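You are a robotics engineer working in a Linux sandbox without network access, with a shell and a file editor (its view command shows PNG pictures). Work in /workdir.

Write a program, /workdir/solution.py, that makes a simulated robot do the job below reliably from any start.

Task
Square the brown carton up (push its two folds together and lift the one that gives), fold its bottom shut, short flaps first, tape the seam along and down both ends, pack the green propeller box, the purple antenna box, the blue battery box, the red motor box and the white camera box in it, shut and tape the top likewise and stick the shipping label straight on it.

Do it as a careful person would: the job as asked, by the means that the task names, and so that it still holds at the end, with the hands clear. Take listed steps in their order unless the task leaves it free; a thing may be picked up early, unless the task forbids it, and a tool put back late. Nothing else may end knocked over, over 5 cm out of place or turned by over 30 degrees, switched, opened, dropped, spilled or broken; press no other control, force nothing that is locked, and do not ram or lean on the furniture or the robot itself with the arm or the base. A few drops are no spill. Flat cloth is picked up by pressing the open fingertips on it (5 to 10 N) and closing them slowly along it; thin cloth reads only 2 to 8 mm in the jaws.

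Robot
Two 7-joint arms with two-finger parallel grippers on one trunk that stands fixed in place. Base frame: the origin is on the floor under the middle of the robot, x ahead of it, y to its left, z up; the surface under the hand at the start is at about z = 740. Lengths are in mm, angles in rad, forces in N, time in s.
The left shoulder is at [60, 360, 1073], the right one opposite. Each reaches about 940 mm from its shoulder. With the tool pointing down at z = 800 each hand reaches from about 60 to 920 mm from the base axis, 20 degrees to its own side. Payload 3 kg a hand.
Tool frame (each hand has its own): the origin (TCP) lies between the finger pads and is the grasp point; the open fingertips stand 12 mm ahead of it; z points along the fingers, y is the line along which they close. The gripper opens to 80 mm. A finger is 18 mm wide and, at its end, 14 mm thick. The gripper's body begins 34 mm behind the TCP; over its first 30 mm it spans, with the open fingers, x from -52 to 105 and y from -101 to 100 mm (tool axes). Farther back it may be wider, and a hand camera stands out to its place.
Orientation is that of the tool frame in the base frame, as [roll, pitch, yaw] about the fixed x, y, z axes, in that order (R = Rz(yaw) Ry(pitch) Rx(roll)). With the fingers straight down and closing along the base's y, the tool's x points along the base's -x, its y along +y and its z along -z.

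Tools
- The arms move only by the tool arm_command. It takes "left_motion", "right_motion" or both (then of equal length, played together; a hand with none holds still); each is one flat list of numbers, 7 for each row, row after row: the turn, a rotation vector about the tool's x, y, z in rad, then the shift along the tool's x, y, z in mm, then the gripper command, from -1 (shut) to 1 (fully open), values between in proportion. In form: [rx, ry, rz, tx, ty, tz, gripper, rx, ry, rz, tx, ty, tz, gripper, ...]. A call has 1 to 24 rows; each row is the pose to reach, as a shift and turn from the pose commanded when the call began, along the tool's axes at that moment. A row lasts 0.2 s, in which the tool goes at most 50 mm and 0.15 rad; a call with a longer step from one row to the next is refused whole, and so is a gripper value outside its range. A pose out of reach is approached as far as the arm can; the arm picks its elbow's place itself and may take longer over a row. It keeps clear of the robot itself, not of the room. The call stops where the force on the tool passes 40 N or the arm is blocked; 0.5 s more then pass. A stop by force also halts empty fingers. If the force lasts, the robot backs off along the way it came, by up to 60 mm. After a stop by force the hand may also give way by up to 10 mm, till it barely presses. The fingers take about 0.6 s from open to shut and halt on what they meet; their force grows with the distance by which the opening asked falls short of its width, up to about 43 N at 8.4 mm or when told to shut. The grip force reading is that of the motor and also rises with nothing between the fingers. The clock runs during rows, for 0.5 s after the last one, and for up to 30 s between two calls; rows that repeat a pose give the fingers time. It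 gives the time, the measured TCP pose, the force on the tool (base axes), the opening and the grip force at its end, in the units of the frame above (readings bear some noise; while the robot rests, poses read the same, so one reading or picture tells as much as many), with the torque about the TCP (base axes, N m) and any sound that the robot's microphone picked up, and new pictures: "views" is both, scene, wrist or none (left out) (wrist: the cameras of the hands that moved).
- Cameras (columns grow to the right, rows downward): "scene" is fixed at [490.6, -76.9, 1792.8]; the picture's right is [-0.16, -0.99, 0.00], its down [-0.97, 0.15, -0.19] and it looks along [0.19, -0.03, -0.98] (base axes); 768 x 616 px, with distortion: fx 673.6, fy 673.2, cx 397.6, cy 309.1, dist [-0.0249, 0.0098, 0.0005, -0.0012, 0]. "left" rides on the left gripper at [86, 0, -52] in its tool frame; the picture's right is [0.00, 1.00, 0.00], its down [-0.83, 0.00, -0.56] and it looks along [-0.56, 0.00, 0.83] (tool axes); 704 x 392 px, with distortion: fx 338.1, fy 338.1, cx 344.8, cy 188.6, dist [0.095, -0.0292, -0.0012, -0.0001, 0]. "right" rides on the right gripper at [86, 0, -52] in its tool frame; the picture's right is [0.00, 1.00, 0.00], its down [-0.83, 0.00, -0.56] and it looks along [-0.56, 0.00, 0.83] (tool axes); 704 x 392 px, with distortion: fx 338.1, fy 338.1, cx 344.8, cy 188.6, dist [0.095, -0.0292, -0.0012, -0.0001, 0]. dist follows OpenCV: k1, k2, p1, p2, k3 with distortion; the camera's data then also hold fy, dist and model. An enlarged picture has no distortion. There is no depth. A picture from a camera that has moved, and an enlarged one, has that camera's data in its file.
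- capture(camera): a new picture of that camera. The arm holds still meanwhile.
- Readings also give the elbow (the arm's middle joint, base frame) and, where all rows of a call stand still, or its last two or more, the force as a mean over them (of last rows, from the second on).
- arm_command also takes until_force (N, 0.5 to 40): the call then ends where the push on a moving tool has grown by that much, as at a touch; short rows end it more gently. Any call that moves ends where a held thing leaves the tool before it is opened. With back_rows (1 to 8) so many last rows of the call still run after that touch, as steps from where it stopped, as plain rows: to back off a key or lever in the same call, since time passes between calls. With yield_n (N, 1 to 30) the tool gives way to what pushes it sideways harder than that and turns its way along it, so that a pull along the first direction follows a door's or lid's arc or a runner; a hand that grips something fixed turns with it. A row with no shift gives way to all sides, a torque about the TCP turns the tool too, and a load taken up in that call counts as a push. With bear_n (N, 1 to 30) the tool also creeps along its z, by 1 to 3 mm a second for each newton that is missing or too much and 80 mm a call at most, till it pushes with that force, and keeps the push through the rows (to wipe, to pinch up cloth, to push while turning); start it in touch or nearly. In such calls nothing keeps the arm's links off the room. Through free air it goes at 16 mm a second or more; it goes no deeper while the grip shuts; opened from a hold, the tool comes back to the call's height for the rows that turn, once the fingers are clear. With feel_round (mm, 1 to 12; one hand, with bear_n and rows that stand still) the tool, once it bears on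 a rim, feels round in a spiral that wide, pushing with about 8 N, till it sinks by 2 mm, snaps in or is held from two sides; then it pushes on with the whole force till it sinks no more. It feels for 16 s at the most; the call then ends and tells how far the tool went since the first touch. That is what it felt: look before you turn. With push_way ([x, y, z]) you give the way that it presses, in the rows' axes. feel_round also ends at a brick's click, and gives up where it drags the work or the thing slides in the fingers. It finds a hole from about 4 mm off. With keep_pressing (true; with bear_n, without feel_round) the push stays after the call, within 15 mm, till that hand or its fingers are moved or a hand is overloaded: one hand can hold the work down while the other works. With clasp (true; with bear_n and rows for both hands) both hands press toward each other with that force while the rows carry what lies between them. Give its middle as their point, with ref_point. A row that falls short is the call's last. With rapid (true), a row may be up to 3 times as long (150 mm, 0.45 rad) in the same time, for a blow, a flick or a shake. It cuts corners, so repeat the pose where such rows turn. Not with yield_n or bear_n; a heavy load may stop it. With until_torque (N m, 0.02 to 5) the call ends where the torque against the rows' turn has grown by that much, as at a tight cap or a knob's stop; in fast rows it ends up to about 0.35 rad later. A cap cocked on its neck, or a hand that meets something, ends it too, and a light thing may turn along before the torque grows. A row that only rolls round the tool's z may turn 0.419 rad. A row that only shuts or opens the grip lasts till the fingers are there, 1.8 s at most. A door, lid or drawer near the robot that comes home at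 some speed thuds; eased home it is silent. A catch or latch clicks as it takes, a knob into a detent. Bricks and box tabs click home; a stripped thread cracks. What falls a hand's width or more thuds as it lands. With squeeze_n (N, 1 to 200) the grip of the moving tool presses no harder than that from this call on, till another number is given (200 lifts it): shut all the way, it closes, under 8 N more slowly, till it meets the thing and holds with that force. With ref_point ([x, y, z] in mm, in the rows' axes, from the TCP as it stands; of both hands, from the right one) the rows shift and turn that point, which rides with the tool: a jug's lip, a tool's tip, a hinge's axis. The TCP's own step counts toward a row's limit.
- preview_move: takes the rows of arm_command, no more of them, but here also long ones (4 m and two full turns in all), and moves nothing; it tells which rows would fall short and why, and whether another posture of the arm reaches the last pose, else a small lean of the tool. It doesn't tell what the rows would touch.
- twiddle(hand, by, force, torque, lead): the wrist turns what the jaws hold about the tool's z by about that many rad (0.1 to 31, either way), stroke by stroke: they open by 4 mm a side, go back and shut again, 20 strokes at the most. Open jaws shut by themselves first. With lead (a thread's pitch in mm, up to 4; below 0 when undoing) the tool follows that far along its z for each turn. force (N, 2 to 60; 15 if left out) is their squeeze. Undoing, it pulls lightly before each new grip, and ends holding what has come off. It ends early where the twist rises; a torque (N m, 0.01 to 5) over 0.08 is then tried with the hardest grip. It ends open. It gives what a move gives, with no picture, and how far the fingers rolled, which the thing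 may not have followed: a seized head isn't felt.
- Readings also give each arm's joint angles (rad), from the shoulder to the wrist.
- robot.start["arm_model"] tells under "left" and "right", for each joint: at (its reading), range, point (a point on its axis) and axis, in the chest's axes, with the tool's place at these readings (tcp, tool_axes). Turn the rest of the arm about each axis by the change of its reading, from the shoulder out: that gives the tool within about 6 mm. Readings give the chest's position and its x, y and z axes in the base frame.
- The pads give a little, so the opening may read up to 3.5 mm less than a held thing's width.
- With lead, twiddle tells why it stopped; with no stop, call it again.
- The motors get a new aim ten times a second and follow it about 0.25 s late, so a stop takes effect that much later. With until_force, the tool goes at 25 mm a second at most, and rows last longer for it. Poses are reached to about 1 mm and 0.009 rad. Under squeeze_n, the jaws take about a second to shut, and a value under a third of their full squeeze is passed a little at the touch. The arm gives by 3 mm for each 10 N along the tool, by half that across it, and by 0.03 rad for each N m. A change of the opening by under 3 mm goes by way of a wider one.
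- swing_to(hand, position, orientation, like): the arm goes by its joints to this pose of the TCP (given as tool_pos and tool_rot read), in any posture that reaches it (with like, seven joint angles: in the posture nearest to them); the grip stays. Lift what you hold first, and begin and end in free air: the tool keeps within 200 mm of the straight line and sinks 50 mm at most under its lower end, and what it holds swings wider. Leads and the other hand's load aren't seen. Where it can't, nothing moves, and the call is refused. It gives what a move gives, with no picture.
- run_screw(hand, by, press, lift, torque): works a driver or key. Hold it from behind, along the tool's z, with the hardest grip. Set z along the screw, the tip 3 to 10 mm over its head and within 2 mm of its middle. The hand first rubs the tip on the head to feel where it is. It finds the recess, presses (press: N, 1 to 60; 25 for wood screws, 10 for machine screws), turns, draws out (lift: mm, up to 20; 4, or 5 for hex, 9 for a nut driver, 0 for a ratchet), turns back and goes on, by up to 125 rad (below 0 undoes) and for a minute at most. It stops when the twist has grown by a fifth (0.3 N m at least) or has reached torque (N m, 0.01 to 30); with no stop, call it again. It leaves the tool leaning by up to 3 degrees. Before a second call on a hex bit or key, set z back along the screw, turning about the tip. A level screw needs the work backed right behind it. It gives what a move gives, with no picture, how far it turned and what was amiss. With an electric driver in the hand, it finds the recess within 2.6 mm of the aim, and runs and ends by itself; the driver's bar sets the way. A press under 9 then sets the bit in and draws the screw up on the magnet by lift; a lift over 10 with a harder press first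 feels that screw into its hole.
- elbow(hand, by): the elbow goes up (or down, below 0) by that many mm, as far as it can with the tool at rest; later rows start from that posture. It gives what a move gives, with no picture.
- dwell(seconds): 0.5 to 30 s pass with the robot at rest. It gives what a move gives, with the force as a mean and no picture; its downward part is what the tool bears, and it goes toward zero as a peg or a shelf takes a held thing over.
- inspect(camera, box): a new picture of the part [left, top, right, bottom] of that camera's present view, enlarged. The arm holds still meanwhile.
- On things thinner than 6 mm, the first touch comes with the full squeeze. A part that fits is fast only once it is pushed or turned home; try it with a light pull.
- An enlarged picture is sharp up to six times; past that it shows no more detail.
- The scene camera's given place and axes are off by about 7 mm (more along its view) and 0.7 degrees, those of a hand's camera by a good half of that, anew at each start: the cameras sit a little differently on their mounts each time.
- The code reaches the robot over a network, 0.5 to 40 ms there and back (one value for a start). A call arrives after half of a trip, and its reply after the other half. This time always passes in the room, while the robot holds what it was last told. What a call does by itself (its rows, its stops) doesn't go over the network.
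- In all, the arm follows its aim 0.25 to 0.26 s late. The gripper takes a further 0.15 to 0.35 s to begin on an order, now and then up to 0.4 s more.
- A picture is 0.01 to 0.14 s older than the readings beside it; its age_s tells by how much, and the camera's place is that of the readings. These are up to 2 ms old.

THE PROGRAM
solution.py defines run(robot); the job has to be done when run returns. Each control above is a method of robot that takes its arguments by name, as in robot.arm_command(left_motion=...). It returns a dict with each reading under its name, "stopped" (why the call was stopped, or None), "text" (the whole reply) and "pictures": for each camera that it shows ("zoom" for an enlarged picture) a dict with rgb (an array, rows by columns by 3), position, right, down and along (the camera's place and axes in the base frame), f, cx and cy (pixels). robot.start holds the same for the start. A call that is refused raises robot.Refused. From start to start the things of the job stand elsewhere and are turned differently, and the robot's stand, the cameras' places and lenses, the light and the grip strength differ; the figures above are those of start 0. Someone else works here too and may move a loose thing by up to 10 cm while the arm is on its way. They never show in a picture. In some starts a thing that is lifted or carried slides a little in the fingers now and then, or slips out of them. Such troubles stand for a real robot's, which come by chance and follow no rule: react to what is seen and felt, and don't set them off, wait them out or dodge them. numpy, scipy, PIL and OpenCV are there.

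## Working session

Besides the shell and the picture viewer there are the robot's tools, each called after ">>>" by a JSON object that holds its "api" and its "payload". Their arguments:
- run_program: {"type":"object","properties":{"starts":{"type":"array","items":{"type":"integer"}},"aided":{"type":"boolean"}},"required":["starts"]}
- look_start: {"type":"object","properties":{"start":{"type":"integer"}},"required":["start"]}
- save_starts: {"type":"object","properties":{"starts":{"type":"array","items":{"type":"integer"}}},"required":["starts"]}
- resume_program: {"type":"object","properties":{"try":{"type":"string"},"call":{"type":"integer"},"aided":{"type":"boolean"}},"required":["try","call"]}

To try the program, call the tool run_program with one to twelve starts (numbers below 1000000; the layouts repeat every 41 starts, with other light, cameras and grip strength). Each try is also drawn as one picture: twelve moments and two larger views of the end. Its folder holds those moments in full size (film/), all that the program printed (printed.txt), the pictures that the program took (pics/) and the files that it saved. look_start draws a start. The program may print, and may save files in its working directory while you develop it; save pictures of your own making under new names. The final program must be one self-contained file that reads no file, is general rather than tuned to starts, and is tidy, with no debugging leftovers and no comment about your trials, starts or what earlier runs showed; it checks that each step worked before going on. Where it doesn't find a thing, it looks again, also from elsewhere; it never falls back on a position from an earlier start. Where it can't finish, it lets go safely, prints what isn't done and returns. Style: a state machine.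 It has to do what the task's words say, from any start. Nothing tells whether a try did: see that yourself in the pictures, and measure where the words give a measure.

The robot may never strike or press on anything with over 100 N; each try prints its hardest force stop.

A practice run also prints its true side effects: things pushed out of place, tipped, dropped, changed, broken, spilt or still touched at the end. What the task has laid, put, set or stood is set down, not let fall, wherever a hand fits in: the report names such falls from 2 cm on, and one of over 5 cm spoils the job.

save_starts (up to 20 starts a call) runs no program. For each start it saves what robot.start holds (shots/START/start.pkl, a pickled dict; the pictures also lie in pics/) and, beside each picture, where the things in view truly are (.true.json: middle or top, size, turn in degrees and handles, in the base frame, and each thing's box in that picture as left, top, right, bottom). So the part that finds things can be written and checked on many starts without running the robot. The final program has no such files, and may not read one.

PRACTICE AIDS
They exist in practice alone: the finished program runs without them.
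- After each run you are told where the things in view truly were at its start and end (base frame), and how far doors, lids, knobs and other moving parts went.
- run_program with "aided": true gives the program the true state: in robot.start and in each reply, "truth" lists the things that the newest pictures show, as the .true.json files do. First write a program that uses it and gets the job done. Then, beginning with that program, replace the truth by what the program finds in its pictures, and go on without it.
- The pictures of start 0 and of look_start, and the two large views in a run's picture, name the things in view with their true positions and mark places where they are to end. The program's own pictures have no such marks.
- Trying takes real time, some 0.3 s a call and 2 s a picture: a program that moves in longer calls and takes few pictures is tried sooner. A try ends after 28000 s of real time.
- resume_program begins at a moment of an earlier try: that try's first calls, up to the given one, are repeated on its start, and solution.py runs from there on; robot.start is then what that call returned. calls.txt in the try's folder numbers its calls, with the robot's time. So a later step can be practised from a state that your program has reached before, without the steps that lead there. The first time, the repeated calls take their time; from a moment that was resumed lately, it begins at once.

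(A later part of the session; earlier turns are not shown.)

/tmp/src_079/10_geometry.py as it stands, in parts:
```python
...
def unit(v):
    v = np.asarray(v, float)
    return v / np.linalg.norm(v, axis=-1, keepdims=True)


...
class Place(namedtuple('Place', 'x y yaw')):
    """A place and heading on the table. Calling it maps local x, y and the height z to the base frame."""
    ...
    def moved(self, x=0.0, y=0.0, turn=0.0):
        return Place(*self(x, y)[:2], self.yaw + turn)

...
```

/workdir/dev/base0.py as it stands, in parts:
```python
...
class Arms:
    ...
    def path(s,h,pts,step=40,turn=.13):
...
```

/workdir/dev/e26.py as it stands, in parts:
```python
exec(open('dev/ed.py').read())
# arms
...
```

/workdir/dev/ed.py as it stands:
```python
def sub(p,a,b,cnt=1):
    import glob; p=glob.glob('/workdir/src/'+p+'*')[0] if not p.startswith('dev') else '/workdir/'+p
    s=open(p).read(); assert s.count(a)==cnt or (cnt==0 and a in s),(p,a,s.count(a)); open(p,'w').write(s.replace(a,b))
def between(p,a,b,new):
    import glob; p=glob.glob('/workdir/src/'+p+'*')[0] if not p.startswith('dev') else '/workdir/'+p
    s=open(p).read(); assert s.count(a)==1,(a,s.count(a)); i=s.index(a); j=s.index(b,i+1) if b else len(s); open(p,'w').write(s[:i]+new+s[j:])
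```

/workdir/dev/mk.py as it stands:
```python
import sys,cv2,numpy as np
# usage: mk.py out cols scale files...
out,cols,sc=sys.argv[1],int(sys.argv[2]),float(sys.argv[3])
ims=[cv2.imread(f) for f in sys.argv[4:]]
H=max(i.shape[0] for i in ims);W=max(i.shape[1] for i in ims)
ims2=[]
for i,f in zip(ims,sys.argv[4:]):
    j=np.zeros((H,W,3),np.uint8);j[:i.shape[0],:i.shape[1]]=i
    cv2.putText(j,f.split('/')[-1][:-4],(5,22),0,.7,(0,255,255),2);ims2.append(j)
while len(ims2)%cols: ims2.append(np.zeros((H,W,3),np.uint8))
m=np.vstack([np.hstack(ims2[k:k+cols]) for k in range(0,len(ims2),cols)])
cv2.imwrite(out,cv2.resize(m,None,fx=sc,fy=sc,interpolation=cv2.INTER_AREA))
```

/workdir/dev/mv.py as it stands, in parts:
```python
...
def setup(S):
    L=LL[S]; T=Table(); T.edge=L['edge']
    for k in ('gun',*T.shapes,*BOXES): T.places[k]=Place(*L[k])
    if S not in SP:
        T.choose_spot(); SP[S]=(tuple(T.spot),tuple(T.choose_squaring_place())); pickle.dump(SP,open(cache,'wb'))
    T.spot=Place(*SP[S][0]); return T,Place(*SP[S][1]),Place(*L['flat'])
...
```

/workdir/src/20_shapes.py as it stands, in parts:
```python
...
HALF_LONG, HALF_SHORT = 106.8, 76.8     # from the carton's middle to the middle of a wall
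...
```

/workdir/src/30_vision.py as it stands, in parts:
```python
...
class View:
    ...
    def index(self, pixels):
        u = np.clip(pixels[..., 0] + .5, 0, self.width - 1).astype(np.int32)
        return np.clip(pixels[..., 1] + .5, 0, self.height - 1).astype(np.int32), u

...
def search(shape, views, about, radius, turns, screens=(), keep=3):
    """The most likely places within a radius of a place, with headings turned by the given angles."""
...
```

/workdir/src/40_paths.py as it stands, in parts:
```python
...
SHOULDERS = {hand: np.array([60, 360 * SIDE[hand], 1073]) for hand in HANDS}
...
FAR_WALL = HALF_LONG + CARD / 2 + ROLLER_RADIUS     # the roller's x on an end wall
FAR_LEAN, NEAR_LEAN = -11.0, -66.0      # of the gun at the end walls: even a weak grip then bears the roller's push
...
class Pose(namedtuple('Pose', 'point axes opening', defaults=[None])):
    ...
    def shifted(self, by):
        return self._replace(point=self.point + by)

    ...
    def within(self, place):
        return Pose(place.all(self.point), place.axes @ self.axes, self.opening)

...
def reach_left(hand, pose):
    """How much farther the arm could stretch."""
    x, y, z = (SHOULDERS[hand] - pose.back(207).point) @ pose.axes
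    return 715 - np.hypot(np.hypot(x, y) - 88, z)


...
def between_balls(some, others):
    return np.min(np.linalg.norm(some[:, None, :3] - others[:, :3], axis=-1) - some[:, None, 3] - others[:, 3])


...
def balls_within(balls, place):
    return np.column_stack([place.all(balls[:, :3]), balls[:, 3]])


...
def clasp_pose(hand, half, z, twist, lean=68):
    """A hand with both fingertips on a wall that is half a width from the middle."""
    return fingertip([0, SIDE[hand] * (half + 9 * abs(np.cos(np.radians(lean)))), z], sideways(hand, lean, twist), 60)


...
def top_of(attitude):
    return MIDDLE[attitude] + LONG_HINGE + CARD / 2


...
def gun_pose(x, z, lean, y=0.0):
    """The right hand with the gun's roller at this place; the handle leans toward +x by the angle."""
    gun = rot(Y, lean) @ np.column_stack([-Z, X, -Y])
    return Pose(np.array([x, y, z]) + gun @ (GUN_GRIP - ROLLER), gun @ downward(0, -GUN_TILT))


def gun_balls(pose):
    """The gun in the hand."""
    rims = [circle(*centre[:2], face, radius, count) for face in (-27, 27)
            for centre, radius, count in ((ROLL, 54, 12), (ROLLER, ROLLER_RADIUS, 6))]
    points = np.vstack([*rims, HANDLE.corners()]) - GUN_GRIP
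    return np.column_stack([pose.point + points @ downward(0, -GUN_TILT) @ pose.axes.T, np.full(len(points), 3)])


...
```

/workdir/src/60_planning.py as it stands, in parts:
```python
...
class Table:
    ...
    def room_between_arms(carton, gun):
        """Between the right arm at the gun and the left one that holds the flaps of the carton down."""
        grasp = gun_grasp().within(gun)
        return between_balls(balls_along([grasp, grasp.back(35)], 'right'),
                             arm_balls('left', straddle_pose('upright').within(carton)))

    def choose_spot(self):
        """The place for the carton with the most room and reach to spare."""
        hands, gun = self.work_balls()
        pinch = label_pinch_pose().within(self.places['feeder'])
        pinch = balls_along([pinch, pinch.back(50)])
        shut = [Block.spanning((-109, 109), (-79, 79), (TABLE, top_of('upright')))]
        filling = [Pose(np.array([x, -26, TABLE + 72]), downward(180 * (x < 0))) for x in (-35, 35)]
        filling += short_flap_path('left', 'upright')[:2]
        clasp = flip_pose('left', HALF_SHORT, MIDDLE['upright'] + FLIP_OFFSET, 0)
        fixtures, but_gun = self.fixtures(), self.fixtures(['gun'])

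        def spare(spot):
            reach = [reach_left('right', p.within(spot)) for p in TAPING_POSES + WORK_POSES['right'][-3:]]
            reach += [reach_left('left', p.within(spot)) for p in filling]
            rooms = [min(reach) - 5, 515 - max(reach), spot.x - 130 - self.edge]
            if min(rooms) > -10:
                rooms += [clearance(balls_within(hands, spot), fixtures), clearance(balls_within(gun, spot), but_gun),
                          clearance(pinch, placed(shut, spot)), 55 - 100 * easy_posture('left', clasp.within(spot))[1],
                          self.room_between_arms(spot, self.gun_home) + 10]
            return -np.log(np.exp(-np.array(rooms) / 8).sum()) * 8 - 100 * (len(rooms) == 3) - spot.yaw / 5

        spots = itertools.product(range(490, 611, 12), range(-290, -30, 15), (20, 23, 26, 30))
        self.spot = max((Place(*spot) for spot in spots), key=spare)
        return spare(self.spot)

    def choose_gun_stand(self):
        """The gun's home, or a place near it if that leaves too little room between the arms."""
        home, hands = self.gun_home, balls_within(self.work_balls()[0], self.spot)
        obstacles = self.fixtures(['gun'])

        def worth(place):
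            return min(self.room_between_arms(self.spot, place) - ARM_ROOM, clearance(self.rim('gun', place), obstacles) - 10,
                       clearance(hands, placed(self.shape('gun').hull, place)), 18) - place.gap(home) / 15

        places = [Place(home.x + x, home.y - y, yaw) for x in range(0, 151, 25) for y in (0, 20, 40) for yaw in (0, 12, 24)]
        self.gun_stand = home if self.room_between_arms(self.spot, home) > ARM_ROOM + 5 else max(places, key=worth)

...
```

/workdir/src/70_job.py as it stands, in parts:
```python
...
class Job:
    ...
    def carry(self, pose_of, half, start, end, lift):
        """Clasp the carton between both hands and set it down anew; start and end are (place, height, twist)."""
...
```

```bash
cd /workdir; cat dev/tr.sh dev/lg.sh dev/pic.py; for s in 107 85 90 120 95 99 84 87 102 98 111; do echo "== $s"; grep -E "DROP|MOVE (gun|none)|REC gun|TROUBLE" runs/080_start$s/log.txt | uniq | cut -c1-170 | awk '!s[substr($0,1,40)]++' | head -14; done
```

```text
#!/bin/bash
# tr.sh run [before] [after] [max troubles]: the calls before each trouble
grep -v '^     \|^  File\|^Traceback\|^    ' runs/$1/log.txt | grep -B${2:-5} -A${3:-0} -m${4:-3} '^TROUBLE' | sed -E 's/, /,/g; s/ t([0-9]+) +/ t\1 /; s/>travel:[0-9]+>travel:[0-9]+/>tr/; s/; the commanded.*//; s/hand OOR: row[^(]*//g; s/>look:[0-9]+>capture:[0-9]+//; s/hardest press of base,trunk or arm so far/HP/' | { [ -n "$Q" ] && cat || sed -E 's/ q\[[^]]*\]//g'; } | cut -c1-${W:-230}
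#!/bin/bash
# lg.sh run from to : compact call lines
awk -v a=$2 -v b=$3 '{ if ($1 ~ /^[0-9]+$/) n=$1; if (n>=a && n<=b) print }' runs/$1/log.txt | sed -E 's/ q\[[^]]*\]//g; s/, /,/g; s/  +/ /g' | cut -c1-${4:-220}
"""pic.py out cols scale run:call ..."""
import sys,json,glob,os,subprocess
fs=[]
for a in sys.argv[4:]:
    if ':' in a: run,cs=a.split(':')
    else: cs=a
    d='/workdir/runs/'+run; calls=[json.loads(l)[0] for l in open(d+'/truth.jsonl')]
    files=sorted((f for f in glob.glob(d+'/pics/*.png') if not os.path.basename(f).startswith('000')),key=lambda f:int(os.path.basename(f).split('_')[0]))
    files=files[len(files)-len(calls):]
    fs.append(files[calls.index(int(cs))])
subprocess.run(['python','/workdir/dev/mk.py',*sys.argv[1:4],*fs])
== 107
   REC gun False [619.0, -341.7, 1.6] 0 err [999.0] cpu 0.2 true ([620.0, -342.0, 769.0], 1.0, 0)
   MOVE gun 0 [618.0, -340.0, 2.0] right low [579.0, -359.1, 769.0] [619.0, -361.7, 24.0] cpu 0.0
   REC gun False [619.1, -360.8, 24.4] 0 err [999.0] cpu 0.3 true ([621.0, -361.0, 769.0], 24.0, 0)
   DROP ('inverted', 'tape') row 13 of 14
TROUBLE tape Trouble('practice drop')
   REC gun False [619.7, -360.6, 24.2] 0 err [999.0] cpu 0.3 true ([621.0, -361.0, 769.0], 24.0, 0)
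   REC gun True [635.6, 9.3, -146.0] -90 err [14.6, 370.3, 10.0] cpu 1.9 true ([621.0, -361.0, 769.0], 24.0, 0)
   REC gun True [626.8, 14.8, -152.7] -90 err [5.8, 375.8, 3.3] cpu 0.3 true ([621.0, -361.0, 769.0], 24.0, 0)
   MOVE none -90 [627.0, 15.0, -153.0]
TROUBLE fetch_gun Trouble('found no way to get at the gun')
   REC gun True [626.6, 14.2, -152.1] -90 err [5.6, 375.2, 3.9] cpu 0.2 true ([621.0, -361.0, 769.0], 24.0, 0)
   REC gun True [634.1, 9.0, -149.4] -90 err [13.1, 370.0, 6.6] cpu 0.2 true ([621.0, -361.0, 769.0], 24.0, 0)
   MOVE none -90 [634.0, 9.0, -149.0]
   REC gun True [626.5, 14.9, -152.7] -90 err [5.5, 375.9, 3.3] cpu 0.3 true ([621.0, -361.0, 769.0], 24.0, 0)
== 85
   REC gun False [581.9, -494.8, -1.9] 0 err [999.0] cpu 0.1 true ([581.0, -494.0, 769.0], -2.0, 0)
   MOVE gun 0 [580.0, -494.0, -2.0] right low [539.7, -510.9, 769.0] [581.9, -494.8, 24.0] cpu 0.0
TROUBLE fetch_gun Trouble('stopped in row 1 (right hand): the held thing left the tool; the commanded pose is now the measured one')
   REC gun False [579.5, -494.4, -1.4] 0 err [999.0] cpu 0.2 true ([581.0, -494.0, 769.0], -2.0, 0)
   DROP ('inverted', 'take_gun') row 4 of 17
TROUBLE take_gun Trouble('practice drop')
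   REC gun True [617.1, -493.8, 15.7] 0 err [31.1, 14.2, -10.3] cpu 1.0 true ([586.0, -508.0, 769.0], 26.0, 0)
   REC gun False [617.1, -493.8, 15.7] 0 err [999.0] cpu 0.3 true ([586.0, -508.0, 769.0], 26.0, 0)
   MOVE gun 0 [615.0, -495.0, 14.0] right low [580.4, -521.1, 769.0] [581.9, -494.8, 24.0] cpu 0.0
   REC gun False [582.0, -495.9, 24.5] 0 err [999.0] cpu 0.2 true ([583.0, -496.0, 769.0], 24.0, 0)
   DROP ('inverted', 'put_gun') row 13 of 30
TROUBLE put_gun Trouble('practice drop')
   REC gun False [581.9, -494.8, 24.0] 0 err [999.0] cpu 0.3 true ([583.0, -496.0, 769.0], 24.0, 0)
   REC gun True [630.0, -361.9, 40.7] 0 err [47.0, 134.1, 16.7] cpu 1.9 true ([583.0, -496.0, 769.0], 24.0, 0)
== 90
   REC gun True [800.2, -558.6, 10.2] 0 err [999.0] cpu 4.2 true []
   DROP ('inverted', 'take_gun') row 6 of 17
TROUBLE take_gun Trouble('practice drop')
   REC gun True [758.4, -522.4, 20.3] 0 err [-40.6, 36.6, 10.3] cpu 1.5 true ([799.0, -559.0, 769.0], 10.0, 0)
   REC gun False [758.4, -522.4, 20.3] 0 err [999.0] cpu 0.7 true ([799.0, -559.0, 769.0], 10.0, 0)
   MOVE gun 0 [757.0, -524.0, 18.0] right low [724.8, -553.6, 769.0] [800.2, -558.6, 10.2] cpu 0.0
   REC gun False [803.3, -556.4, 12.0] 0 err [999.0] cpu 0.3 true ([802.0, -558.0, 769.0], 10.0, 0)
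TROUBLE tape Trouble('the roller does not meet the carton')
   REC gun True [809.2, -566.3, -0.1] 0 err [7.2, -8.3, -10.1] cpu 1.7 true ([802.0, -558.0, 769.0], 10.0, 0)
   REC gun False [809.2, -566.3, -0.1] 0 err [999.0] cpu 0.2 true ([802.0, -558.0, 769.0], 10.0, 0)
   MOVE gun 0 [808.0, -567.0, -2.0] right low [767.1, -583.3, 769.0] [800.2, -558.6, 10.2] cpu 0.0
   REC gun False [801.9, -555.6, 11.9] 0 err [999.0] cpu 0.2 true ([801.0, -558.0, 769.0], 10.0, 0)
TROUBLE tape Trouble('the gun is caught')
   REC gun True [808.5, -564.4, -0.0] 0 err [7.5, -6.4, -10.0] cpu 1.7 true ([801.0, -558.0, 769.0], 10.0, 0)
== 120
   REC gun False [644.9, -477.9, -0.5] 0 err [999.0] cpu 0.2 true ([644.0, -477.0, 769.0], 0.0, 0)
   MOVE gun 0 [644.0, -477.0, -0.0] right low [603.4, -494.4, 769.0] [769.9, -477.9, 12.0] cpu 0.0
   REC gun True [774.9, -480.0, 17.6] 0 err [3.9, -1.0, 5.6] cpu 0.3 true ([771.0, -479.0, 769.0], 12.0, 0)
   REC gun False [774.9, -480.0, 17.6] 0 err [999.0] cpu 0.4 true ([771.0, -479.0, 769.0], 12.0, 0)
TROUBLE take_gun Trouble('stopped in row 13 (right hand): the held thing left the tool; the commanded pose is now the measured one')
   REC gun True [685.9, -444.2, -6.8] 0 err [-85.1, 34.8, -18.8] cpu 1.1 true ([771.0, -479.0, 769.0], 12.0, 0)
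   REC gun False [685.9, -444.2, -6.8] 0 err [999.0] cpu 0.3 true ([771.0, -479.0, 769.0], 12.0, 0)
   REC gun False [685.5, -444.2, -8.0] 0 err [999.0] cpu 0.2 true ([684.0, -444.0, 769.0], -9.0, 0)
   MOVE gun 0 [684.0, -444.0, -9.0] right low [641.4, -454.6, 769.0] [769.9, -477.9, 12.0] cpu 0.0
   REC gun False [772.1, -478.3, 13.2] 0 err [999.0] cpu 0.3 true ([771.0, -478.0, 769.0], 12.0, 0)
TROUBLE turn Trouble('the fingers shut to 8 mm instead of 3.6 mm')
TROUBLE turn Trouble('the carton is not to be seen')
TROUBLE fold_longs Trouble('the carton is not to be seen')
== 95
TROUBLE clear Trouble('stopped in row 5 (left hand): the held thing left the tool; the commanded pose is now the measured one')
   DROP ('inverted', 'take_gun') row 11 of 17
TROUBLE take_gun Trouble('practice drop')
   REC gun True [652.8, -380.0, -7.7] 0 err [-99.2, 79.0, 0.3] cpu 1.0 true ([752.0, -459.0, 769.0], -8.0, 0)
   REC gun False [652.8, -380.0, -7.7] 0 err [999.0] cpu 0.2 true ([752.0, -459.0, 769.0], -8.0, 0)
   REC gun False [652.7, -386.6, 4.2] 0 err [999.0] cpu 0.2 true ([651.0, -387.0, 769.0], 2.0, 0)
   MOVE gun 0 [649.0, -387.0, 3.0] right low [610.3, -406.2, 769.0] [751.7, -459.7, -7.7] cpu 0.0
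   REC gun False [757.9, -459.6, -6.0] 0 err [999.0] cpu 0.2 true ([755.0, -461.0, 769.0], -8.0, 0)
TROUBLE turn Trouble('the fingers shut to 9 mm instead of 3.6 mm')
TROUBLE turn Trouble('stopped in row 4 (right hand): the held thing left the tool; the commanded pose is now the measured one')
== 99
   REC gun True [801.9, -513.9, 8.0] 0 err [999.0] cpu 2.7 true []
   DROP ('inverted', 'tape') row 13 of 15
TROUBLE tape Trouble('practice drop')
   REC gun False [800.8, -514.4, 8.3] 0 err [999.0] cpu 1.7 true ([803.0, -515.0, 769.0], 8.0, 0)
TROUBLE give_way Trouble('the fingers shut to 8 mm instead of 3.6 mm')
TROUBLE fetch_gun Trouble('the gun is not to be seen')
== 84
   DROP ('inverted', 'take_gun') row 14 of 17
TROUBLE take_gun Trouble('practice drop')
   REC gun False [676.6, -547.5, 6.6] 0 err [999.0] cpu 0.3 true ([586.0, -397.0, 769.0], 9.0, 0)
   MOVE gun 0 [587.0, -397.0, 10.0] right low [550.3, -421.5, 769.0] [676.1, -547.2, 6.0] cpu 0.0
   REC gun True [675.3, -540.8, 8.3] 0 err [0.3, 4.2, 2.3] cpu 0.9 true ([675.0, -545.0, 769.0], 6.0, 0)
   REC gun False [675.3, -540.8, 8.3] 0 err [999.0] cpu 0.3 true ([675.0, -545.0, 769.0], 6.0, 0)
   DROP ('upright', 'put_gun') row 19 of 28
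TROUBLE put_gun Trouble('practice drop')
   REC gun False [676.1, -547.2, 6.0] 0 err [999.0] cpu 0.3 true ([629.0, -510.0, 786.0], 14.0, 90)
   MOVE gun -90 [629.0, -511.0, 15.0] right low [578.2, -524.5, 787.5] [676.1, -507.2, 6.0] cpu 0.0
   REC gun False [629.5, -511.0, 14.8] -90 err [999.0] cpu 0.6 true ([629.0, -510.0, 786.0], 14.0, 90)
   REC gun False [629.5, -511.3, 14.5] 90 err [999.0] cpu 0.3 true ([629.0, -510.0, 786.0], 14.0, 90)
   MOVE gun 90 [629.0, -511.0, 15.0] right low [583.3, -523.1, 762.7] [676.1, -547.2, 6.0] cpu 0.0
   REC gun False [629.3, -511.0, 14.6] 90 err [999.0] cpu 0.6 true ([629.0, -510.0, 786.0], 14.0, 90)
== 87
   DROP ('inverted', 'tape') row 13 of 14
TROUBLE tape Trouble('practice drop')
   REC gun False [722.2, -463.0, -4.0] 0 err [999.0] cpu 1.3 true ([722.0, -464.0, 769.0], -4.0, 0)
TROUBLE fetch_gun Trouble('the gun is not to be seen')
== 102
   DROP ('inverted', 'tape') row 13 of 14
TROUBLE tape Trouble('practice drop')
   REC gun True [888.9, -1.9, -162.5] -90 err [129.9, 498.1, 13.5] cpu 1.1 true ([759.0, -500.0, 769.0], 4.0, 0)
   REC gun True [889.4, -2.1, -162.8] -90 err [130.4, 497.9, 13.2] cpu 0.2 true ([759.0, -500.0, 769.0], 4.0, 0)
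   MOVE none -90 [889.0, -2.0, -163.0]
   REC gun True [888.9, -1.6, -162.9] -90 err [129.9, 498.4, 13.1] cpu 0.3 true ([759.0, -500.0, 769.0], 4.0, 0)
   REC gun True [888.5, -2.4, -162.8] -90 err [129.5, 497.6, 13.2] cpu 0.2 true ([759.0, -500.0, 769.0], 4.0, 0)
TROUBLE give_way Trouble('stopped in row 3 (left hand): the held thing left the tool; the commanded pose is now the measured one')
   REC gun True [889.3, -1.5, -162.8] -90 err [130.3, 498.5, 13.2] cpu 0.3 true ([759.0, -500.0, 769.0], 4.0, 0)
   REC gun True [889.1, -1.9, -162.6] -90 err [130.1, 498.1, 13.4] cpu 0.2 true ([759.0, -500.0, 769.0], 4.0, 0)
TROUBLE fetch_gun Trouble('found no way to get at the gun')
   REC gun True [888.3, -2.3, -162.6] -90 err [129.3, 497.7, 13.4] cpu 0.3 true ([759.0, -500.0, 769.0], 4.0, 0)
   REC gun True [887.8, -2.6, -162.5] -90 err [128.8, 497.4, 13.5] cpu 0.2 true ([759.0, -500.0, 769.0], 4.0, 0)
   MOVE none -90 [888.0, -3.0, -162.0]
== 98
   DROP ('inverted', 'take_gun') row 14 of 17
TROUBLE take_gun Trouble('practice drop')
   REC gun False [635.5, -537.1, 17.3] 0 err [999.0] cpu 0.3 true ([637.0, -537.0, 769.0], 17.0, 0)
   MOVE gun 0 [613.0, -324.0, 18.0] right low [580.0, -352.7, 769.0] [636.6, -537.4, 17.0] cpu 0.0
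   REC gun False [640.8, -535.1, 19.3] 0 err [999.0] cpu 0.3 true ([641.0, -536.0, 769.0], 17.0, 0)
   DROP ('upright', 'take_gun') row 6 of 17
   REC gun True [656.9, -443.2, 37.2] 0 err [22.9, 93.8, 20.2] cpu 1.1 true ([634.0, -537.0, 769.0], 17.0, 0)
   REC gun False [656.9, -443.2, 37.2] 0 err [999.0] cpu 0.3 true ([658.0, -444.0, 769.0], 36.0, 0)
   MOVE gun 0 [657.0, -443.0, 36.0] right low [634.6, -480.8, 769.0] [636.6, -537.4, 17.0] cpu 0.0
   REC gun False [637.0, -537.4, 18.3] 0 err [999.0] cpu 0.3 true ([638.0, -538.0, 769.0], 17.0, 0)
== 111
   REC gun True [925.4, -491.6, -2.5] 0 err [999.0] cpu 3.6 true []
   DROP ('inverted', 'tape') row 8 of 15
TROUBLE tape Trouble('practice drop')
   REC gun False [926.3, -490.7, -2.0] 0 err [999.0] cpu 2.5 true ([927.0, -491.0, 769.0], -2.0, 0)
TROUBLE give_way Trouble('the fingers shut to 7 mm instead of 3.6 mm')
   REC gun True [704.3, -222.2, 28.2] 90 err [1.3, -6.2, 0.2] cpu 0.1 true ([703.0, -216.0, 786.0], 28.0, 90)
   REC gun False [704.3, -222.2, 28.2] 90 err [999.0] cpu 0.3 true ([703.0, -216.0, 786.0], 28.0, 90)
   MOVE gun 90 [704.0, -215.0, 28.0] right slid [734.7, -198.8, 836.1] [753.9, -415.0, -2.5] cpu 1.1
   REC gun False [703.9, -215.0, 27.7] 90 err [999.0] cpu 0.2 true ([703.0, -216.0, 786.0], 28.0, 90)
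   REC gun False [753.9, -415.0, -2.5] 90 err [999.0] cpu 0.3 true ([754.0, -416.0, 786.0], -2.0, 90)
   REC gun False [753.4, -416.8, -2.4] 90 err [999.0] cpu 0.3 true ([754.0, -416.0, 786.0], -2.0, 90)
   MOVE gun 90 [753.0, -417.0, -2.0] right low [705.7, -414.6, 762.7] [925.4, -491.6, -2.5] cpu 0.0
   REC gun False [753.2, -416.6, -2.4] 90 err [999.0] cpu 0.9 true ([754.0, -416.0, 786.0], -2.0, 90)
TROUBLE fetch_gun Trouble('the fingers shut to 34 mm instead of 24 mm')
```

```bash
cd /workdir; grep PLAN runs/080_start117/log.txt | cut -c1-250; Q=1 W=330 dev/tr.sh 080_start117 6 0 2; echo; W=200 dev/tr.sh 080_start90 12 0 3 | tail -28
```

```text
   PLAN edge 240.0 spot [514.0, -155.0, 26.0] sq [460.0, -155.0, -16.0] home [580.9, -418.8, -0.3] stand [580.9, -458.8, 24.0] {'board': [794.0, -220.0, -8.0], 'shirts': [637.0, 461.0, -0.0]}
   FIT lyi [471.7,-108.4,-21.2] [9,1,12,-1] sk-26 ev 0.51 cpu 2 true y-111 t0 mid[471.5,-112.0] bw=115.7 lw=64.3 rw=64.3
STATE stand call 84 t 153
85 t160 stand:2120>carry:1956>tr | L [526.3,43.5,1041.1] F[-0.4,0.1,-0.9] o59.4 q[-0.58,0.18,0.91,2.28,1.44,1.12,-0.01] | R [400.8,-299.4,1042.9] F[-1.0,-1.2,-0.3] o60.1 q[-0.39,-0.69,0.1,3.03,1.57,1.22,-0.11] TEXT right (row 22: joint 4 at its end (1 is at the shoulder); short by 7.0 mm and 0.175 rad)
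86 t162 swing_to stand:2120>carry:1956>tr>swing:1362 | L [500.3,479.5,1160.2] F[0.0,0.1,-0.6] o59.4 q[-0.27,-0.33,0.0,2.19,0.0,1.28,-1.31]
87 t165 swing_to stand:2120>carry:1956>tr>swing:1362 | R [500.0,-580.6,1160.6] F[0.3,-0.7,0.5] o60.1 q[-0.46,-0.22,-0.0,2.08,0.0,1.28,-1.52]
88 t170 stand:2120>carry:1956>tr | L [527.5,43.3,1041.0] F[-0.6,-0.5,0.3] o59.4 q[0.06,0.12,0.24,2.27,1.52,1.22,-0.03] | R [401.1,-311.2,1045.3] F[-0.2,0.9,-0.2] o60.1 q[-0.5,-0.72,0.16,3.04,1.58,1.26,-0.08] TEXT right (row 20: joint 4 at its end (1 is at the shoulder); short by 17.0 mm and 0.14 rad)
TROUBLE stand OutOfReach('the right hand fell 81 mm short')
--
   FIT lyi [471.7,-108.6,-21.2] [11,1,13,-2] sk-26 ev 0.51 cpu 2 true y-111 t0 mid[471.5,-112.0] bw=115.7 lw=64.3 rw=64.3
STATE stand call 97 t 185
98 t192 stand:2120>carry:1956>tr | L [524.5,45.5,1041.7] F[-0.9,0.3,0.0] o59.8 q[0.1,0.11,0.2,2.26,1.46,1.22,-0.08] | R [402.4,-299.0,1043.5] F[0.8,-0.5,0.5] o60.1 q[-0.34,-0.7,0.06,3.03,1.57,1.18,-0.12] TEXT right (row 22: joint 4 at its end (1 is at the shoulder); short by 3.0 mm and 0.052 rad)
99 t195 swing_to stand:2120>carry:1956>tr>swing:1362 | L [500.0,479.7,1160.5] F[0.0,0.6,-0.3] o59.8 q[-0.25,-0.33,-0.02,2.19,-0.0,1.28,-1.31]
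100 t198 swing_to stand:2120>carry:1956>tr>swing:1362 | R [500.2,-580.4,1160.0] F[0.0,-0.1,-0.4] o60.1 q[-0.44,-0.22,-0.02,2.08,0.0,1.28,-1.51]
101 t202 stand:2120>carry:1956>tr | L [528.8,44.9,1037.5] F[-0.1,0.3,-0.3] o59.8 q[0.07,0.12,0.23,2.27,1.51,1.21,-0.03] | R [400.2,-312.1,1044.8] F[-0.6,0.0,-0.4] o60.1 q[-0.52,-0.72,0.18,3.03,1.57,1.28,-0.07] TEXT right (row 20: joint 4 at its end (1 is at the shoulder); short by 16.0 mm and 0.14 rad)
TROUBLE stand OutOfReach('the right hand fell 81 mm short')

--
258 t491 tape:2251>roll:2218 | (l F[1.0,0.0,18.0]) | R [373.4,-263.9,1090.3] F[0.2,0.6,2.0] o21.9 TEXT heard: rip
259 t493 tape:2251>roll:2218 | (l F[0.0,-0.0,18.0]) | R [325.2,-283.6,1071.9] F[-0.8,-1.3,2.4] o21.9 TEXT heard: rip
260 t498 tape:2252 | (l F[0.0,1.0,19.0]) | R [269.0,-307.9,1015.7] F[9.4,-1.6,-0.5] o27.8 TEXT the right upper arm leant on something,up to 15 N
261 t498 tape:2256 | (l F[1.0,1.0,19.0]) | R [269.8,-307.4,1013.1] F[4.7,-0.5,-2.5] o27.6 TEXT the right upper arm leant on something,up to 10 N
262 t500 tape:2257>roll:2218 | (l F[1.0,1.0,19.0]) | R [274.3,-304.0,1012.6] F[-0.6,-0.2,-3.7] o26.8 TEXT the right upper arm leant on something,up to 6 N
263 t501 tape:2257>roll:2218 | (l F[-0.0,1.0,18.0]) | R [277.2,-302.4,1012.0] F[-1.2,-0.2,-3.7] o26.8
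264 t502 tape:2257>roll:2218 | (l F[0.0,1.0,18.0]) | R [280.4,-301.5,1011.9] F[0.7,-0.7,-3.4] o26.8
265 t503 tape:2257>roll:2218 | (l F[0.0,-0.0,19.0]) | R [281.8,-300.0,1012.2] F[0.0,1.2,-4.5] o26.8
266 t504 tape:2257>roll:2218 | (l F[0.0,1.0,19.0]) | R [284.0,-299.0,1012.0] F[0.6,1.0,-4.4] o26.8
267 t505 tape:2257>roll:2218 | (l F[0.0,1.0,18.0]) | R [285.7,-298.1,1012.0] F[-0.2,0.0,-3.7] o26.8
268 t506 tape:2257>roll:2218 | (l F[0.0,-0.0,18.0]) | R [288.2,-297.3,1011.8] F[0.2,-0.4,-2.9] o26.8
269 t508 tape:2257>roll:2218 | (l F[0.0,2.0,19.0]) | R [290.7,-296.9,1011.5] F[-0.1,-0.1,-3.4] o26.8
TROUBLE tape Trouble('the roller does not meet the carton')
--
354 t667 tape:2247 | L [511.9,-132.1,950.1] F[0.0,0.0,0.1] o49.9 | (r F[1.0,-0.0,6.0]) TEXT left (row 1: joint 6,7 at its end (1 is at the shoulder); short by 8.0 mm and 0.017 rad)
355 t668 tape:2248 | L [514.3,-131.4,937.9] F[0.0,0.2,-0.9] o49.9 | (r F[0.0,0.0,6.0]) TEXT left (row 4: joint 6,7 at its end (1 is at the shoulder); short by 7.0 mm and 0.0 rad)
356 t672 tape:2251>roll:2218 | R [495.6,-207.5,1116.5] F[0.3,0.1,0.4] o21.7 TEXT heard: rip,rip
357 t673 tape:2251>roll:2218 | R [495.7,-207.6,1116.4] F[-0.8,-0.6,7.2] o21.7
358 t676 tape:2251>roll:2218 | R [430.4,-234.5,1108.0] F[0.0,0.4,-0.2] o21.7 TEXT heard: rip
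359 t677 tape:2251>roll:2218 | R [430.4,-234.7,1107.7] F[-1.9,-0.6,3.3] o21.7
360 t679 tape:2251>roll:2218 | R [374.8,-258.8,1090.9] F[0.2,0.2,1.1] o21.7 TEXT heard: rip,rip
361 t682 tape:2251>roll:2218 | R [325.5,-279.6,1073.1] F[-0.5,0.2,0.9] o21.7 TEXT heard: rip
362 t683 tape:2251>roll:2218 | R [325.5,-279.9,1071.8] F[-0.8,-0.4,3.5] o21.7
363 t688 tape:2252 | R [270.2,-305.8,1017.0] F[12.1,0.7,5.9] o33.0 TEXT the right upper arm leant on something,up to 17 N // heard: snap
364 t688 tape:2256 | R [272.5,-304.8,1013.6] F[10.8,-0.8,4.1] o33.0 TEXT the right upper arm leant on something,up to 15 N
365 t689 tape:2257>roll:2218 | R [277.1,-301.2,1013.4] F[4.6,-0.2,-1.4] o32.5 TEXT the right upper arm leant on something,up to 11 N
TROUBLE tape Trouble('the gun is caught')
```

```bash
cd /workdir; grep -E "PLAN|STATE (tape|put_gun|check)" runs/080_start90/log.txt | cut -c1-200; grep -n "leant" runs/07[89]*/log.txt runs/080*/log.txt | sed -E 's/:[0-9]+:/ /; s/runs.//; s/.log.txt//; s/, /,/g' | grep -oE "^[^ ]+ [0-9]+ t[0-9]+ +[a-z_]+|the (left|right) [a-z ]+ leant on something,up to [0-9]+ N" | paste - - | awk '{print $1,$2,$4,$6,$7,$8,$(NF-1)}' | head -40; grep -E "tape:2252" runs/080*/log.txt | sed -E 's/runs.//; s/.log.txt//; s/, /,/g; s/\| \(l[^|]*//' | cut -c1-200
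```

```text
   PLAN edge 240.0 spot [526.0, -200.0, 23.0] sq [480.0, -245.0, 0.0] home [800.2, -558.6, 10.2] stand [800.2, -558.6, 10.2] {'board': [801.0, -207.0, -5.0], 'shirts': [636.0, 347.0, 5.0]}
STATE tape call 238 t 452
STATE tape call 338 t 638
STATE tape call 434 t 820
STATE put_gun call 468 t 885
STATE check_tape call 475 t 900
STATE tape call 665 t 1280
STATE put_gun call 698 t 1343
STATE check_tape call 714 t 1382
078_start25 453 take_gun right forearm leant 8
078_start25 493 take_gun right forearm leant 6
078_start25 494 take_gun right forearm leant 4
079_start35 252 fetch_gun right forearm leant 46
079_start35 253 let_go right forearm leant 12
079_start35 268 fetch_gun right forearm leant 45
079_start35 269 let_go right forearm leant 12
079_start35 270 let_go right forearm leant 7
080_start90 260 tape right upper arm 15
080_start90 261 tape right upper arm 10
080_start90 262 tape right upper arm 6
080_start90 363 tape right upper arm 17
080_start90 364 tape right upper arm 15
080_start90 365 tape right upper arm 11
080_start90 366 let_go right upper arm 5
080_start90 367 let_go right upper arm 15
080_start90 368 let_go right upper arm 4
080_start90 369 swing_to right upper arm 4
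080_start90 371 let_go right upper arm 11
080_start84:256 t491  tape:2252 | R [278.7,-286.9,1012.0] F[-0.1,-0.1,-4.8] o21.7 q[-0.18,-0.35,-0.35,2.92,0.85,1.72,-0.67]
080_start84:483 t928  tape:2252 | R [287.8,-304.0,939.5] F[-0.5,-0.1,-4.8] o22.0 q[-0.46,0.01,-0.05,2.81,0.84,1.66,-0.93]
080_start85:292 t560  tape:2252 | R [272.6,-313.3,1015.0] F[-0.9,0.2,-4.0] o22.1 q[-0.85,-0.34,0.21,2.9,0.86,1.89,-0.78]
080_start85:539 t1058  tape:2252 | R [268.2,-318.3,940.8] F[-0.4,0.7,-4.2] o22.2 q[-0.42,-0.04,-0.19,2.87,0.8,1.66,-0.94]
080_start90:260 t498  tape:2252 | R [269.0,-307.9,1015.7] F[9.4,-1.6,-0.5] o27.8 q[-0.95,-0.38,0.32,2.92,0.88,1.92,-0.77] TEXT the right upper arm leant on something,up to 15 N
080_start90:363 t688  tape:2252 | R [270.2,-305.8,1017.0] F[12.1,0.7,5.9] o33.0 q[-1.12,-0.4,0.51,2.9,0.91,1.98,-0.78] TEXT the right upper arm leant on something,up to 17 N // heard: snap
080_start90:459 t870  tape:2252 | R [264.9,-303.8,1014.8] F[0.3,-0.2,-3.9] o21.5 q[-2.72,0.95,1.86,3.03,0.35,1.36,-0.17]
080_start90:686 t1325  tape:2252 | R [266.6,-318.8,939.1] F[0.5,-0.1,-4.3] o21.8 q[-0.55,-0.04,-0.08,2.88,0.81,1.65,-0.94]
080_start98:287 t554  tape:2252 | R [297.4,-257.3,1009.2] F[-0.8,-0.3,-4.5] o21.7 q[-0.41,-0.26,0.04,2.86,0.97,1.77,-0.73]
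080_start98:572 t1083  tape:2252 | R [296.6,-268.1,936.8] F[-0.3,0.1,-3.8] o21.8 q[-0.08,0.02,-0.28,2.8,0.93,1.64,-0.92]
```

```bash
cd /workdir; export OMP_NUM_THREADS=1; cat > /tmp/d.py <<'E'
import sys; sys.path.insert(0,'/workdir/dev')
from mv import *
import re
def hs(spot):
    p=gun_pose(-FAR_WALL-12,top_of('inverted')-10,NEAR_LEAN).within(spot)
    return np.linalg.norm(gun_balls(p)[:,:3]-SHOULDERS['right'],axis=1).min()
def cl(sq):
    ly=sq.moved(0,46)
    return max(reach_left('right',clasp_pose('right',HALF_LONG+60,z,-45).shifted(-20*Y).within(ly)) for z in (960,1040))
for lg in sorted(glob.glob('runs/07[1-9]*/log.txt')+glob.glob('runs/08*/log.txt')):
    L=open(lg).read()
    m=re.search(r'PLAN edge \S+ spot (\[.*?\]) sq (\[.*?\])',L)
    if not m: continue
    spot,sq=(Place(*eval(x)) for x in m.groups())
    ly=re.findall(r'FIT lyi (\[.*?\])',L); q4=[max(eval(x)[3] for x in re.findall(r'R \[[^|]*?q(\[.*?\])',l)) for l in L.split('\n') if re.search(r' stand:\d+>carry.*R \[',l)]
    print(lg[5:-8],np.round(spot),'hs %.0f'%hs(spot),np.round(sq),'clasp %.0f'%cl(sq),ly and '%.0f'%cl(Place(*eval(ly[0])).moved(0,-46)),q4 and max(q4))
E
timeout 550 python /tmp/d.py | sort -k1.5 | awk '{print}' | sed 's/  */ /g'
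```

```text
077_start0 [ 538. -110. 30.] hs 149 [ 480. -155. 0.] clasp 413 [] []
080_start102 [ 550. -170. 26.] hs 137 [ 500. -215. 0.] clasp 367 369 2.5
080_start107 [550. -80. 30.] hs 174 [460. -80. -8.] clasp 500 513 2.91
077_start11 [ 526. -185. 26.] hs 112 [ 480. -230. 0.] clasp 376 [] []
080_start111 [ 550. -155. 26.] hs 141 [ 500. -200. 0.] clasp 375 364 2.48
080_start117 [ 514. -155. 26.] hs 109 [ 460. -155. -16.] clasp 528 564 3.04
080_start120 [ 538. -170. 26.] hs 126 [ 480. -215. -8.] clasp 433 437 2.7
078_start13 [ 550. -140. 26.] hs 147 [ 500. -185. 0.] clasp 382 374 2.55
079_start13 [ 550. -140. 26.] hs 147 [ 500. -185. 0.] clasp 382 375 2.55
071_start15 [ 550. -170. 26.] hs 137 [ 480. -215. 0.] clasp 384 385 2.55
078_start15 [ 550. -170. 26.] hs 137 [ 480. -215. 0.] clasp 384 391 2.55
078_start17 [ 550. -170. 26.] hs 137 [ 480. -215. 0.] clasp 384 382 2.54
077_start19 [ 550. -170. 26.] hs 137 [ 480. -200. 0.] clasp 392 [] []
079_start2 [ 538. -155. 26.] hs 130 [ 480. -200. 0.] clasp 392 398 2.58
078_start2 [ 538. -155. 26.] hs 130 [ 480. -200. 0.] clasp 392 413 2.62
079_start25 [550. -80. 30.] hs 174 [460. -80. -8.] clasp 500 507 2.89
078_start25 [550. -80. 30.] hs 174 [460. -80. -8.] clasp 500 533 2.97
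078_start28 [538. -95. 30.] hs 156 [ 480. -140. 0.] clasp 418 407 2.61
071_start28 [538. -95. 30.] hs 156 [ 480. -140. 0.] clasp 418 412 2.63
079_start3 [ 526. -200. 23.] hs 105 [ 460. -155. 0.] clasp 431 438 2.7
071_start3 [ 526. -200. 23.] hs 105 [ 460. -155. 0.] clasp 431 439 2.7
071_start33 [ 526. -200. 23.] hs 105 [ 480. -245. 0.] clasp 367 385 2.56
078_start33 [ 526. -200. 23.] hs 105 [ 480. -245. 0.] clasp 367 385 2.56
071_start35 [ 502. -170. 26.] hs 92 [ 460. -155. -16.] clasp 528 535 2.99
079_start35 [ 514. -170. 26.] hs 103 [ 460. -155. -16.] clasp 528 528 2.97
078_start35 [ 514. -170. 26.] hs 103 [ 460. -155. -16.] clasp 528 535 2.98
076_start36 [ 526. -215. 26.] hs 112 [ 480. -260. 0.] clasp 358 [] []
071_start36 [ 526. -230. 26.] hs 115 [ 480. -275. 0.] clasp 349 349 2.48
079_start38 [ 538. -170. 26.] hs 126 [ 480. -215. -8.] clasp 433 433 2.69
078_start39 [ 550. -155. 26.] hs 141 [ 480. -185. 0.] clasp 400 395 2.57
071_start39 [ 550. -155. 26.] hs 141 [ 480. -185. 0.] clasp 400 [] []
079_start4 [ 550. -155. 26.] hs 141 [ 440. -200. -8.] clasp 475 477 2.85
077_start4 [ 550. -155. 26.] hs 141 [ 440. -200. -8.] clasp 475 [] []
079_start40 [550. -80. 30.] hs 174 [ 480. -110. 0.] clasp 427 448 2.72
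071_start7 [ 550. -155. 26.] hs 141 [ 480. -200. 0.] clasp 392 355 2.52
078_start7 [ 550. -155. 26.] hs 141 [ 480. -200. 0.] clasp 392 368 2.54
076_start7 [ 550. -155. 26.] hs 141 [ 480. -200. 0.] clasp 392 [] []
080_start84 [ 538. -155. 26.] hs 130 [ 480. -200. 0.] clasp 392 412 2.63
080_start85 [ 526. -200. 23.] hs 105 [ 460. -155. 0.] clasp 431 442 2.72
080_start87 [550. -65. 30.] hs 181 [ 500. -110. 0.] clasp 408 411 2.62
080_start90 [ 526. -200. 23.] hs 105 [ 480. -245. 0.] clasp 367 390 2.57
080_start95 [ 550. -140. 26.] hs 147 [ 500. -185. 0.] clasp 382 367 2.53
080_start98 [ 538. -110. 30.] hs 149 [ 480. -155. 0.] clasp 413 402 2.64
080_start99 [ 550. -170. 26.] hs 137 [ 480. -215. 0.] clasp 384 377 2.52
```

```bash
cd /workdir; export OMP_NUM_THREADS=1; cat > /tmp/e1.py <<'E'
exec(open('dev/ed.py').read())
sub('60',"""        fixtures, but_gun = self.fixtures(), self.fixtures(['gun'])
""","""        shoulder = np.array([(*(SHOULDERS['right'] + out * unit([2, 1, 0])), 58) for out in (0, 25, 50, 75)])
        fixtures, but_gun = self.fixtures(), self.fixtures(['gun'])
""")
sub('60',"""                          self.room_between_arms(spot, self.gun_home) + 10]
""","""                          self.room_between_arms(spot, self.gun_home) + 10, between_balls(balls_within(gun, spot), shoulder)]
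""")
E
python /tmp/e1.py; cat > /tmp/d.py <<'E'
import sys; sys.path.insert(0,'/workdir/dev')
from mv import *
import inspect
src=open('src/60_planning.py').read()
a=src.index('    def choose_spot'); b=src.index('    def choose_gun_stand')
import textwrap
code=textwrap.dedent(src[a:b]).replace("        return -np.log","        R[:]=rooms\n        return -np.log").replace("return spare(self.spot)","return spare")
R=[]; exec(code)
print('reach tight edge hands gun pinch clasp arms shoulder')
for S in map(int,sys.argv[1:]) if sys.argv[1:] else range(41):
    T,sq,flat=setup(S); old=T.spot; sp=choose_spot(T); sp(T.spot); new=np.round(R).astype(int).tolist(); sp(old)
    print(S,np.round(old).astype(int).tolist(),np.round(R).astype(int).tolist(),*(['->',list(T.spot),new] if old!=T.spot else []),flush=True)
E
timeout 550 python /tmp/d.py | sed 's/, /,/g'
```

```text
reach tight edge hands gun pinch clasp arms shoulderTraceback (most recent call last):
  File "/tmp/d.py", line 11, in <module>
    T,sq,flat=setup(S); old=T.spot; sp=choose_spot(T); sp(T.spot); new=np.round(R).astype(int).tolist(); sp(old)
                                       ~~~~~~~~~~~^^^
  File "<string>", line 25, in choose_spot
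  File "<string>", line 20, in spare
  File "/workdir/src/60_planning.py", line 72, in room_between_arms
    grasp = gun_grasp().within(gun)
  File "/workdir/src/40_paths.py", line 49, in within
    return Pose(place.all(self.point), place.axes @ self.axes, self.opening)
                ^^^^^^^^^
AttributeError: 'NoneType' object has no attribute 'all'
```

```bash
cd /workdir; export OMP_NUM_THREADS=1; sed -i "s/T,sq,flat=setup(S); old=T.spot; sp=choose_spot(T)/T,sq,flat=setup(S); T.gun_home=T.places['gun']; old=T.spot; sp=choose_spot(T)/" /tmp/d.py; timeout 570 python /tmp/d.py | sed 's/, /,/g'
```

```text
reach tight edge hands gun pinch clasp arms shoulder
0 [538,-110,30] [24,24,70,33,127,55,18,167,16] -> [562,-125,26] [18,21,94,19,115,56,32,153,25]
1 [538,-185,26] [29,33,68,29,85,14,18,127,1] -> [550,-185,26] [19,45,80,27,78,13,21,123,11]
2 [550,-140,26] [28,19,180,19,61,50,26,150,14] -> [562,-140,26] [17,29,192,16,59,45,29,148,24]
3 [526,-200,23] [21,14,156,5,94,14,23,28,-18] -> [550,-200,26] [11,43,180,5,79,15,19,29,17]
4 [550,-155,26] [26,27,180,5,103,86,24,36,10]
5 [550,-65,30] [14,17,42,20,166,44,29,125,36]
6 [538,-185,26] [29,33,68,37,104,21,18,187,1] -> [550,-200,26] [11,43,80,38,97,25,19,174,17]
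7 [550,-155,26] [26,27,80,25,132,45,24,163,10] -> [562,-140,26] [17,29,92,30,117,33,29,177,24]
8 [526,-200,23] [21,14,156,11,98,126,23,185,-18] -> [526,-230,26] [11,18,156,6,90,148,10,149,16]
9 [550,-155,26] [26,27,130,31,78,39,24,156,10] -> [562,-140,26] [17,29,142,30,66,33,29,169,24]
10 [538,-110,30] [24,24,118,31,118,36,18,160,16] -> [562,-110,26] [20,14,142,24,109,45,34,160,27]
11 [526,-170,26] [47,18,106,32,93,6,18,155,-12] -> [538,-215,26] [13,30,118,11,109,9,14,112,15]
12 [550,-155,26] [26,27,80,30,124,118,24,168,10] -> [562,-140,26] [17,29,92,30,111,102,29,181,24]
13 [550,-140,26] [28,19,30,12,213,114,26,60,14] -> [550,-65,30] [14,17,30,21,170,65,29,121,36]
14 [550,-155,26] [26,27,130,22,109,112,24,156,10] -> [562,-125,26] [18,21,142,32,83,87,32,186,25]
15 [550,-170,26] [24,36,130,6,59,21,22,120,9] -> [562,-170,26] [12,46,142,6,56,23,25,117,20]
16 [538,-110,30] [24,24,168,18,106,84,18,171,16]
17 [538,-170,26] [35,27,118,16,122,117,19,91,-2] -> [562,-140,26] [17,29,142,7,102,91,29,107,24]
18 [526,-125,30] [34,22,106,17,103,9,13,140,0] -> [538,-215,26] [13,30,118,5,125,20,14,54,15]
19 [550,-170,26] [24,36,130,6,69,16,22,84,9] -> [562,-170,26] [12,46,142,6,63,18,25,85,20]
20 [550,-170,26] [24,36,30,15,161,73,22,94,9] -> [562,-110,26] [20,14,42,16,119,30,34,141,27]
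21 [550,-185,26] [19,45,180,5,89,16,21,76,11] -> [550,-200,26] [11,43,180,5,99,22,19,61,17]
22 [538,-95,30] [25,17,129,21,71,74,21,128,16] -> [550,-80,30] [13,22,141,29,60,60,26,140,31]
23 [562,-125,26] [18,21,142,12,71,28,32,149,25]
24 [538,-185,26] [29,33,118,5,124,29,18,46,1] -> [562,-170,26] [12,46,142,5,101,20,25,61,20]
25 [550,-80,30] [13,22,130,5,119,97,26,27,31]
26 [526,-170,26] [47,18,156,17,98,169,18,138,-12] -> [538,-215,26] [13,30,168,5,91,205,14,94,15]
27 [538,-95,30] [25,17,68,26,133,41,21,103,16] -> [550,-80,30] [13,22,80,33,122,30,26,119,31]
28 [538,-95,30] [25,17,118,26,90,47,21,157,16] -> [550,-80,30] [13,22,130,32,76,39,26,167,31]
29 [550,-170,26] [24,36,61,20,178,148,22,100,9] -> [562,-140,26] [17,29,73,18,151,119,29,128,24]
30 [526,-200,23] [21,14,56,16,135,25,23,101,-18] -> [562,-140,26] [17,29,92,16,88,6,29,148,24]
31 [526,-110,30] [35,14,123,12,125,55,15,128,4] -> [562,-140,26] [17,29,159,5,101,75,29,98,24]
32 [550,-155,26] [26,27,30,22,157,39,24,164,10] -> [562,-140,26] [17,29,42,25,142,28,29,179,24]
33 [526,-200,23] [21,14,156,5,102,174,23,111,-18] -> [526,-230,26] [11,18,156,5,94,198,10,76,16]
34 [526,-185,26] [39,21,56,27,127,18,15,150,-10] -> [538,-215,26] [13,30,68,19,132,22,14,120,15]
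35 [514,-155,26] [61,-1,144,5,117,46,19,6,-21] -> [550,-170,23] [17,12,180,-12,90,58,33,8,4]
36 [526,-230,26] [11,18,156,25,58,20,10,144,16]
37 [550,-185,26] [19,45,180,5,92,25,21,40,11]
38 [526,-170,26] [47,18,156,5,88,106,18,31,-12] -> [550,-185,23] [9,22,180,5,75,130,31,20,2]
39 [550,-155,26] [26,27,130,13,59,19,24,98,10] -> [562,-155,26] [15,37,142,14,55,21,27,99,21]
40 [550,-65,30] [14,17,80,5,129,108,29,36,36]
```

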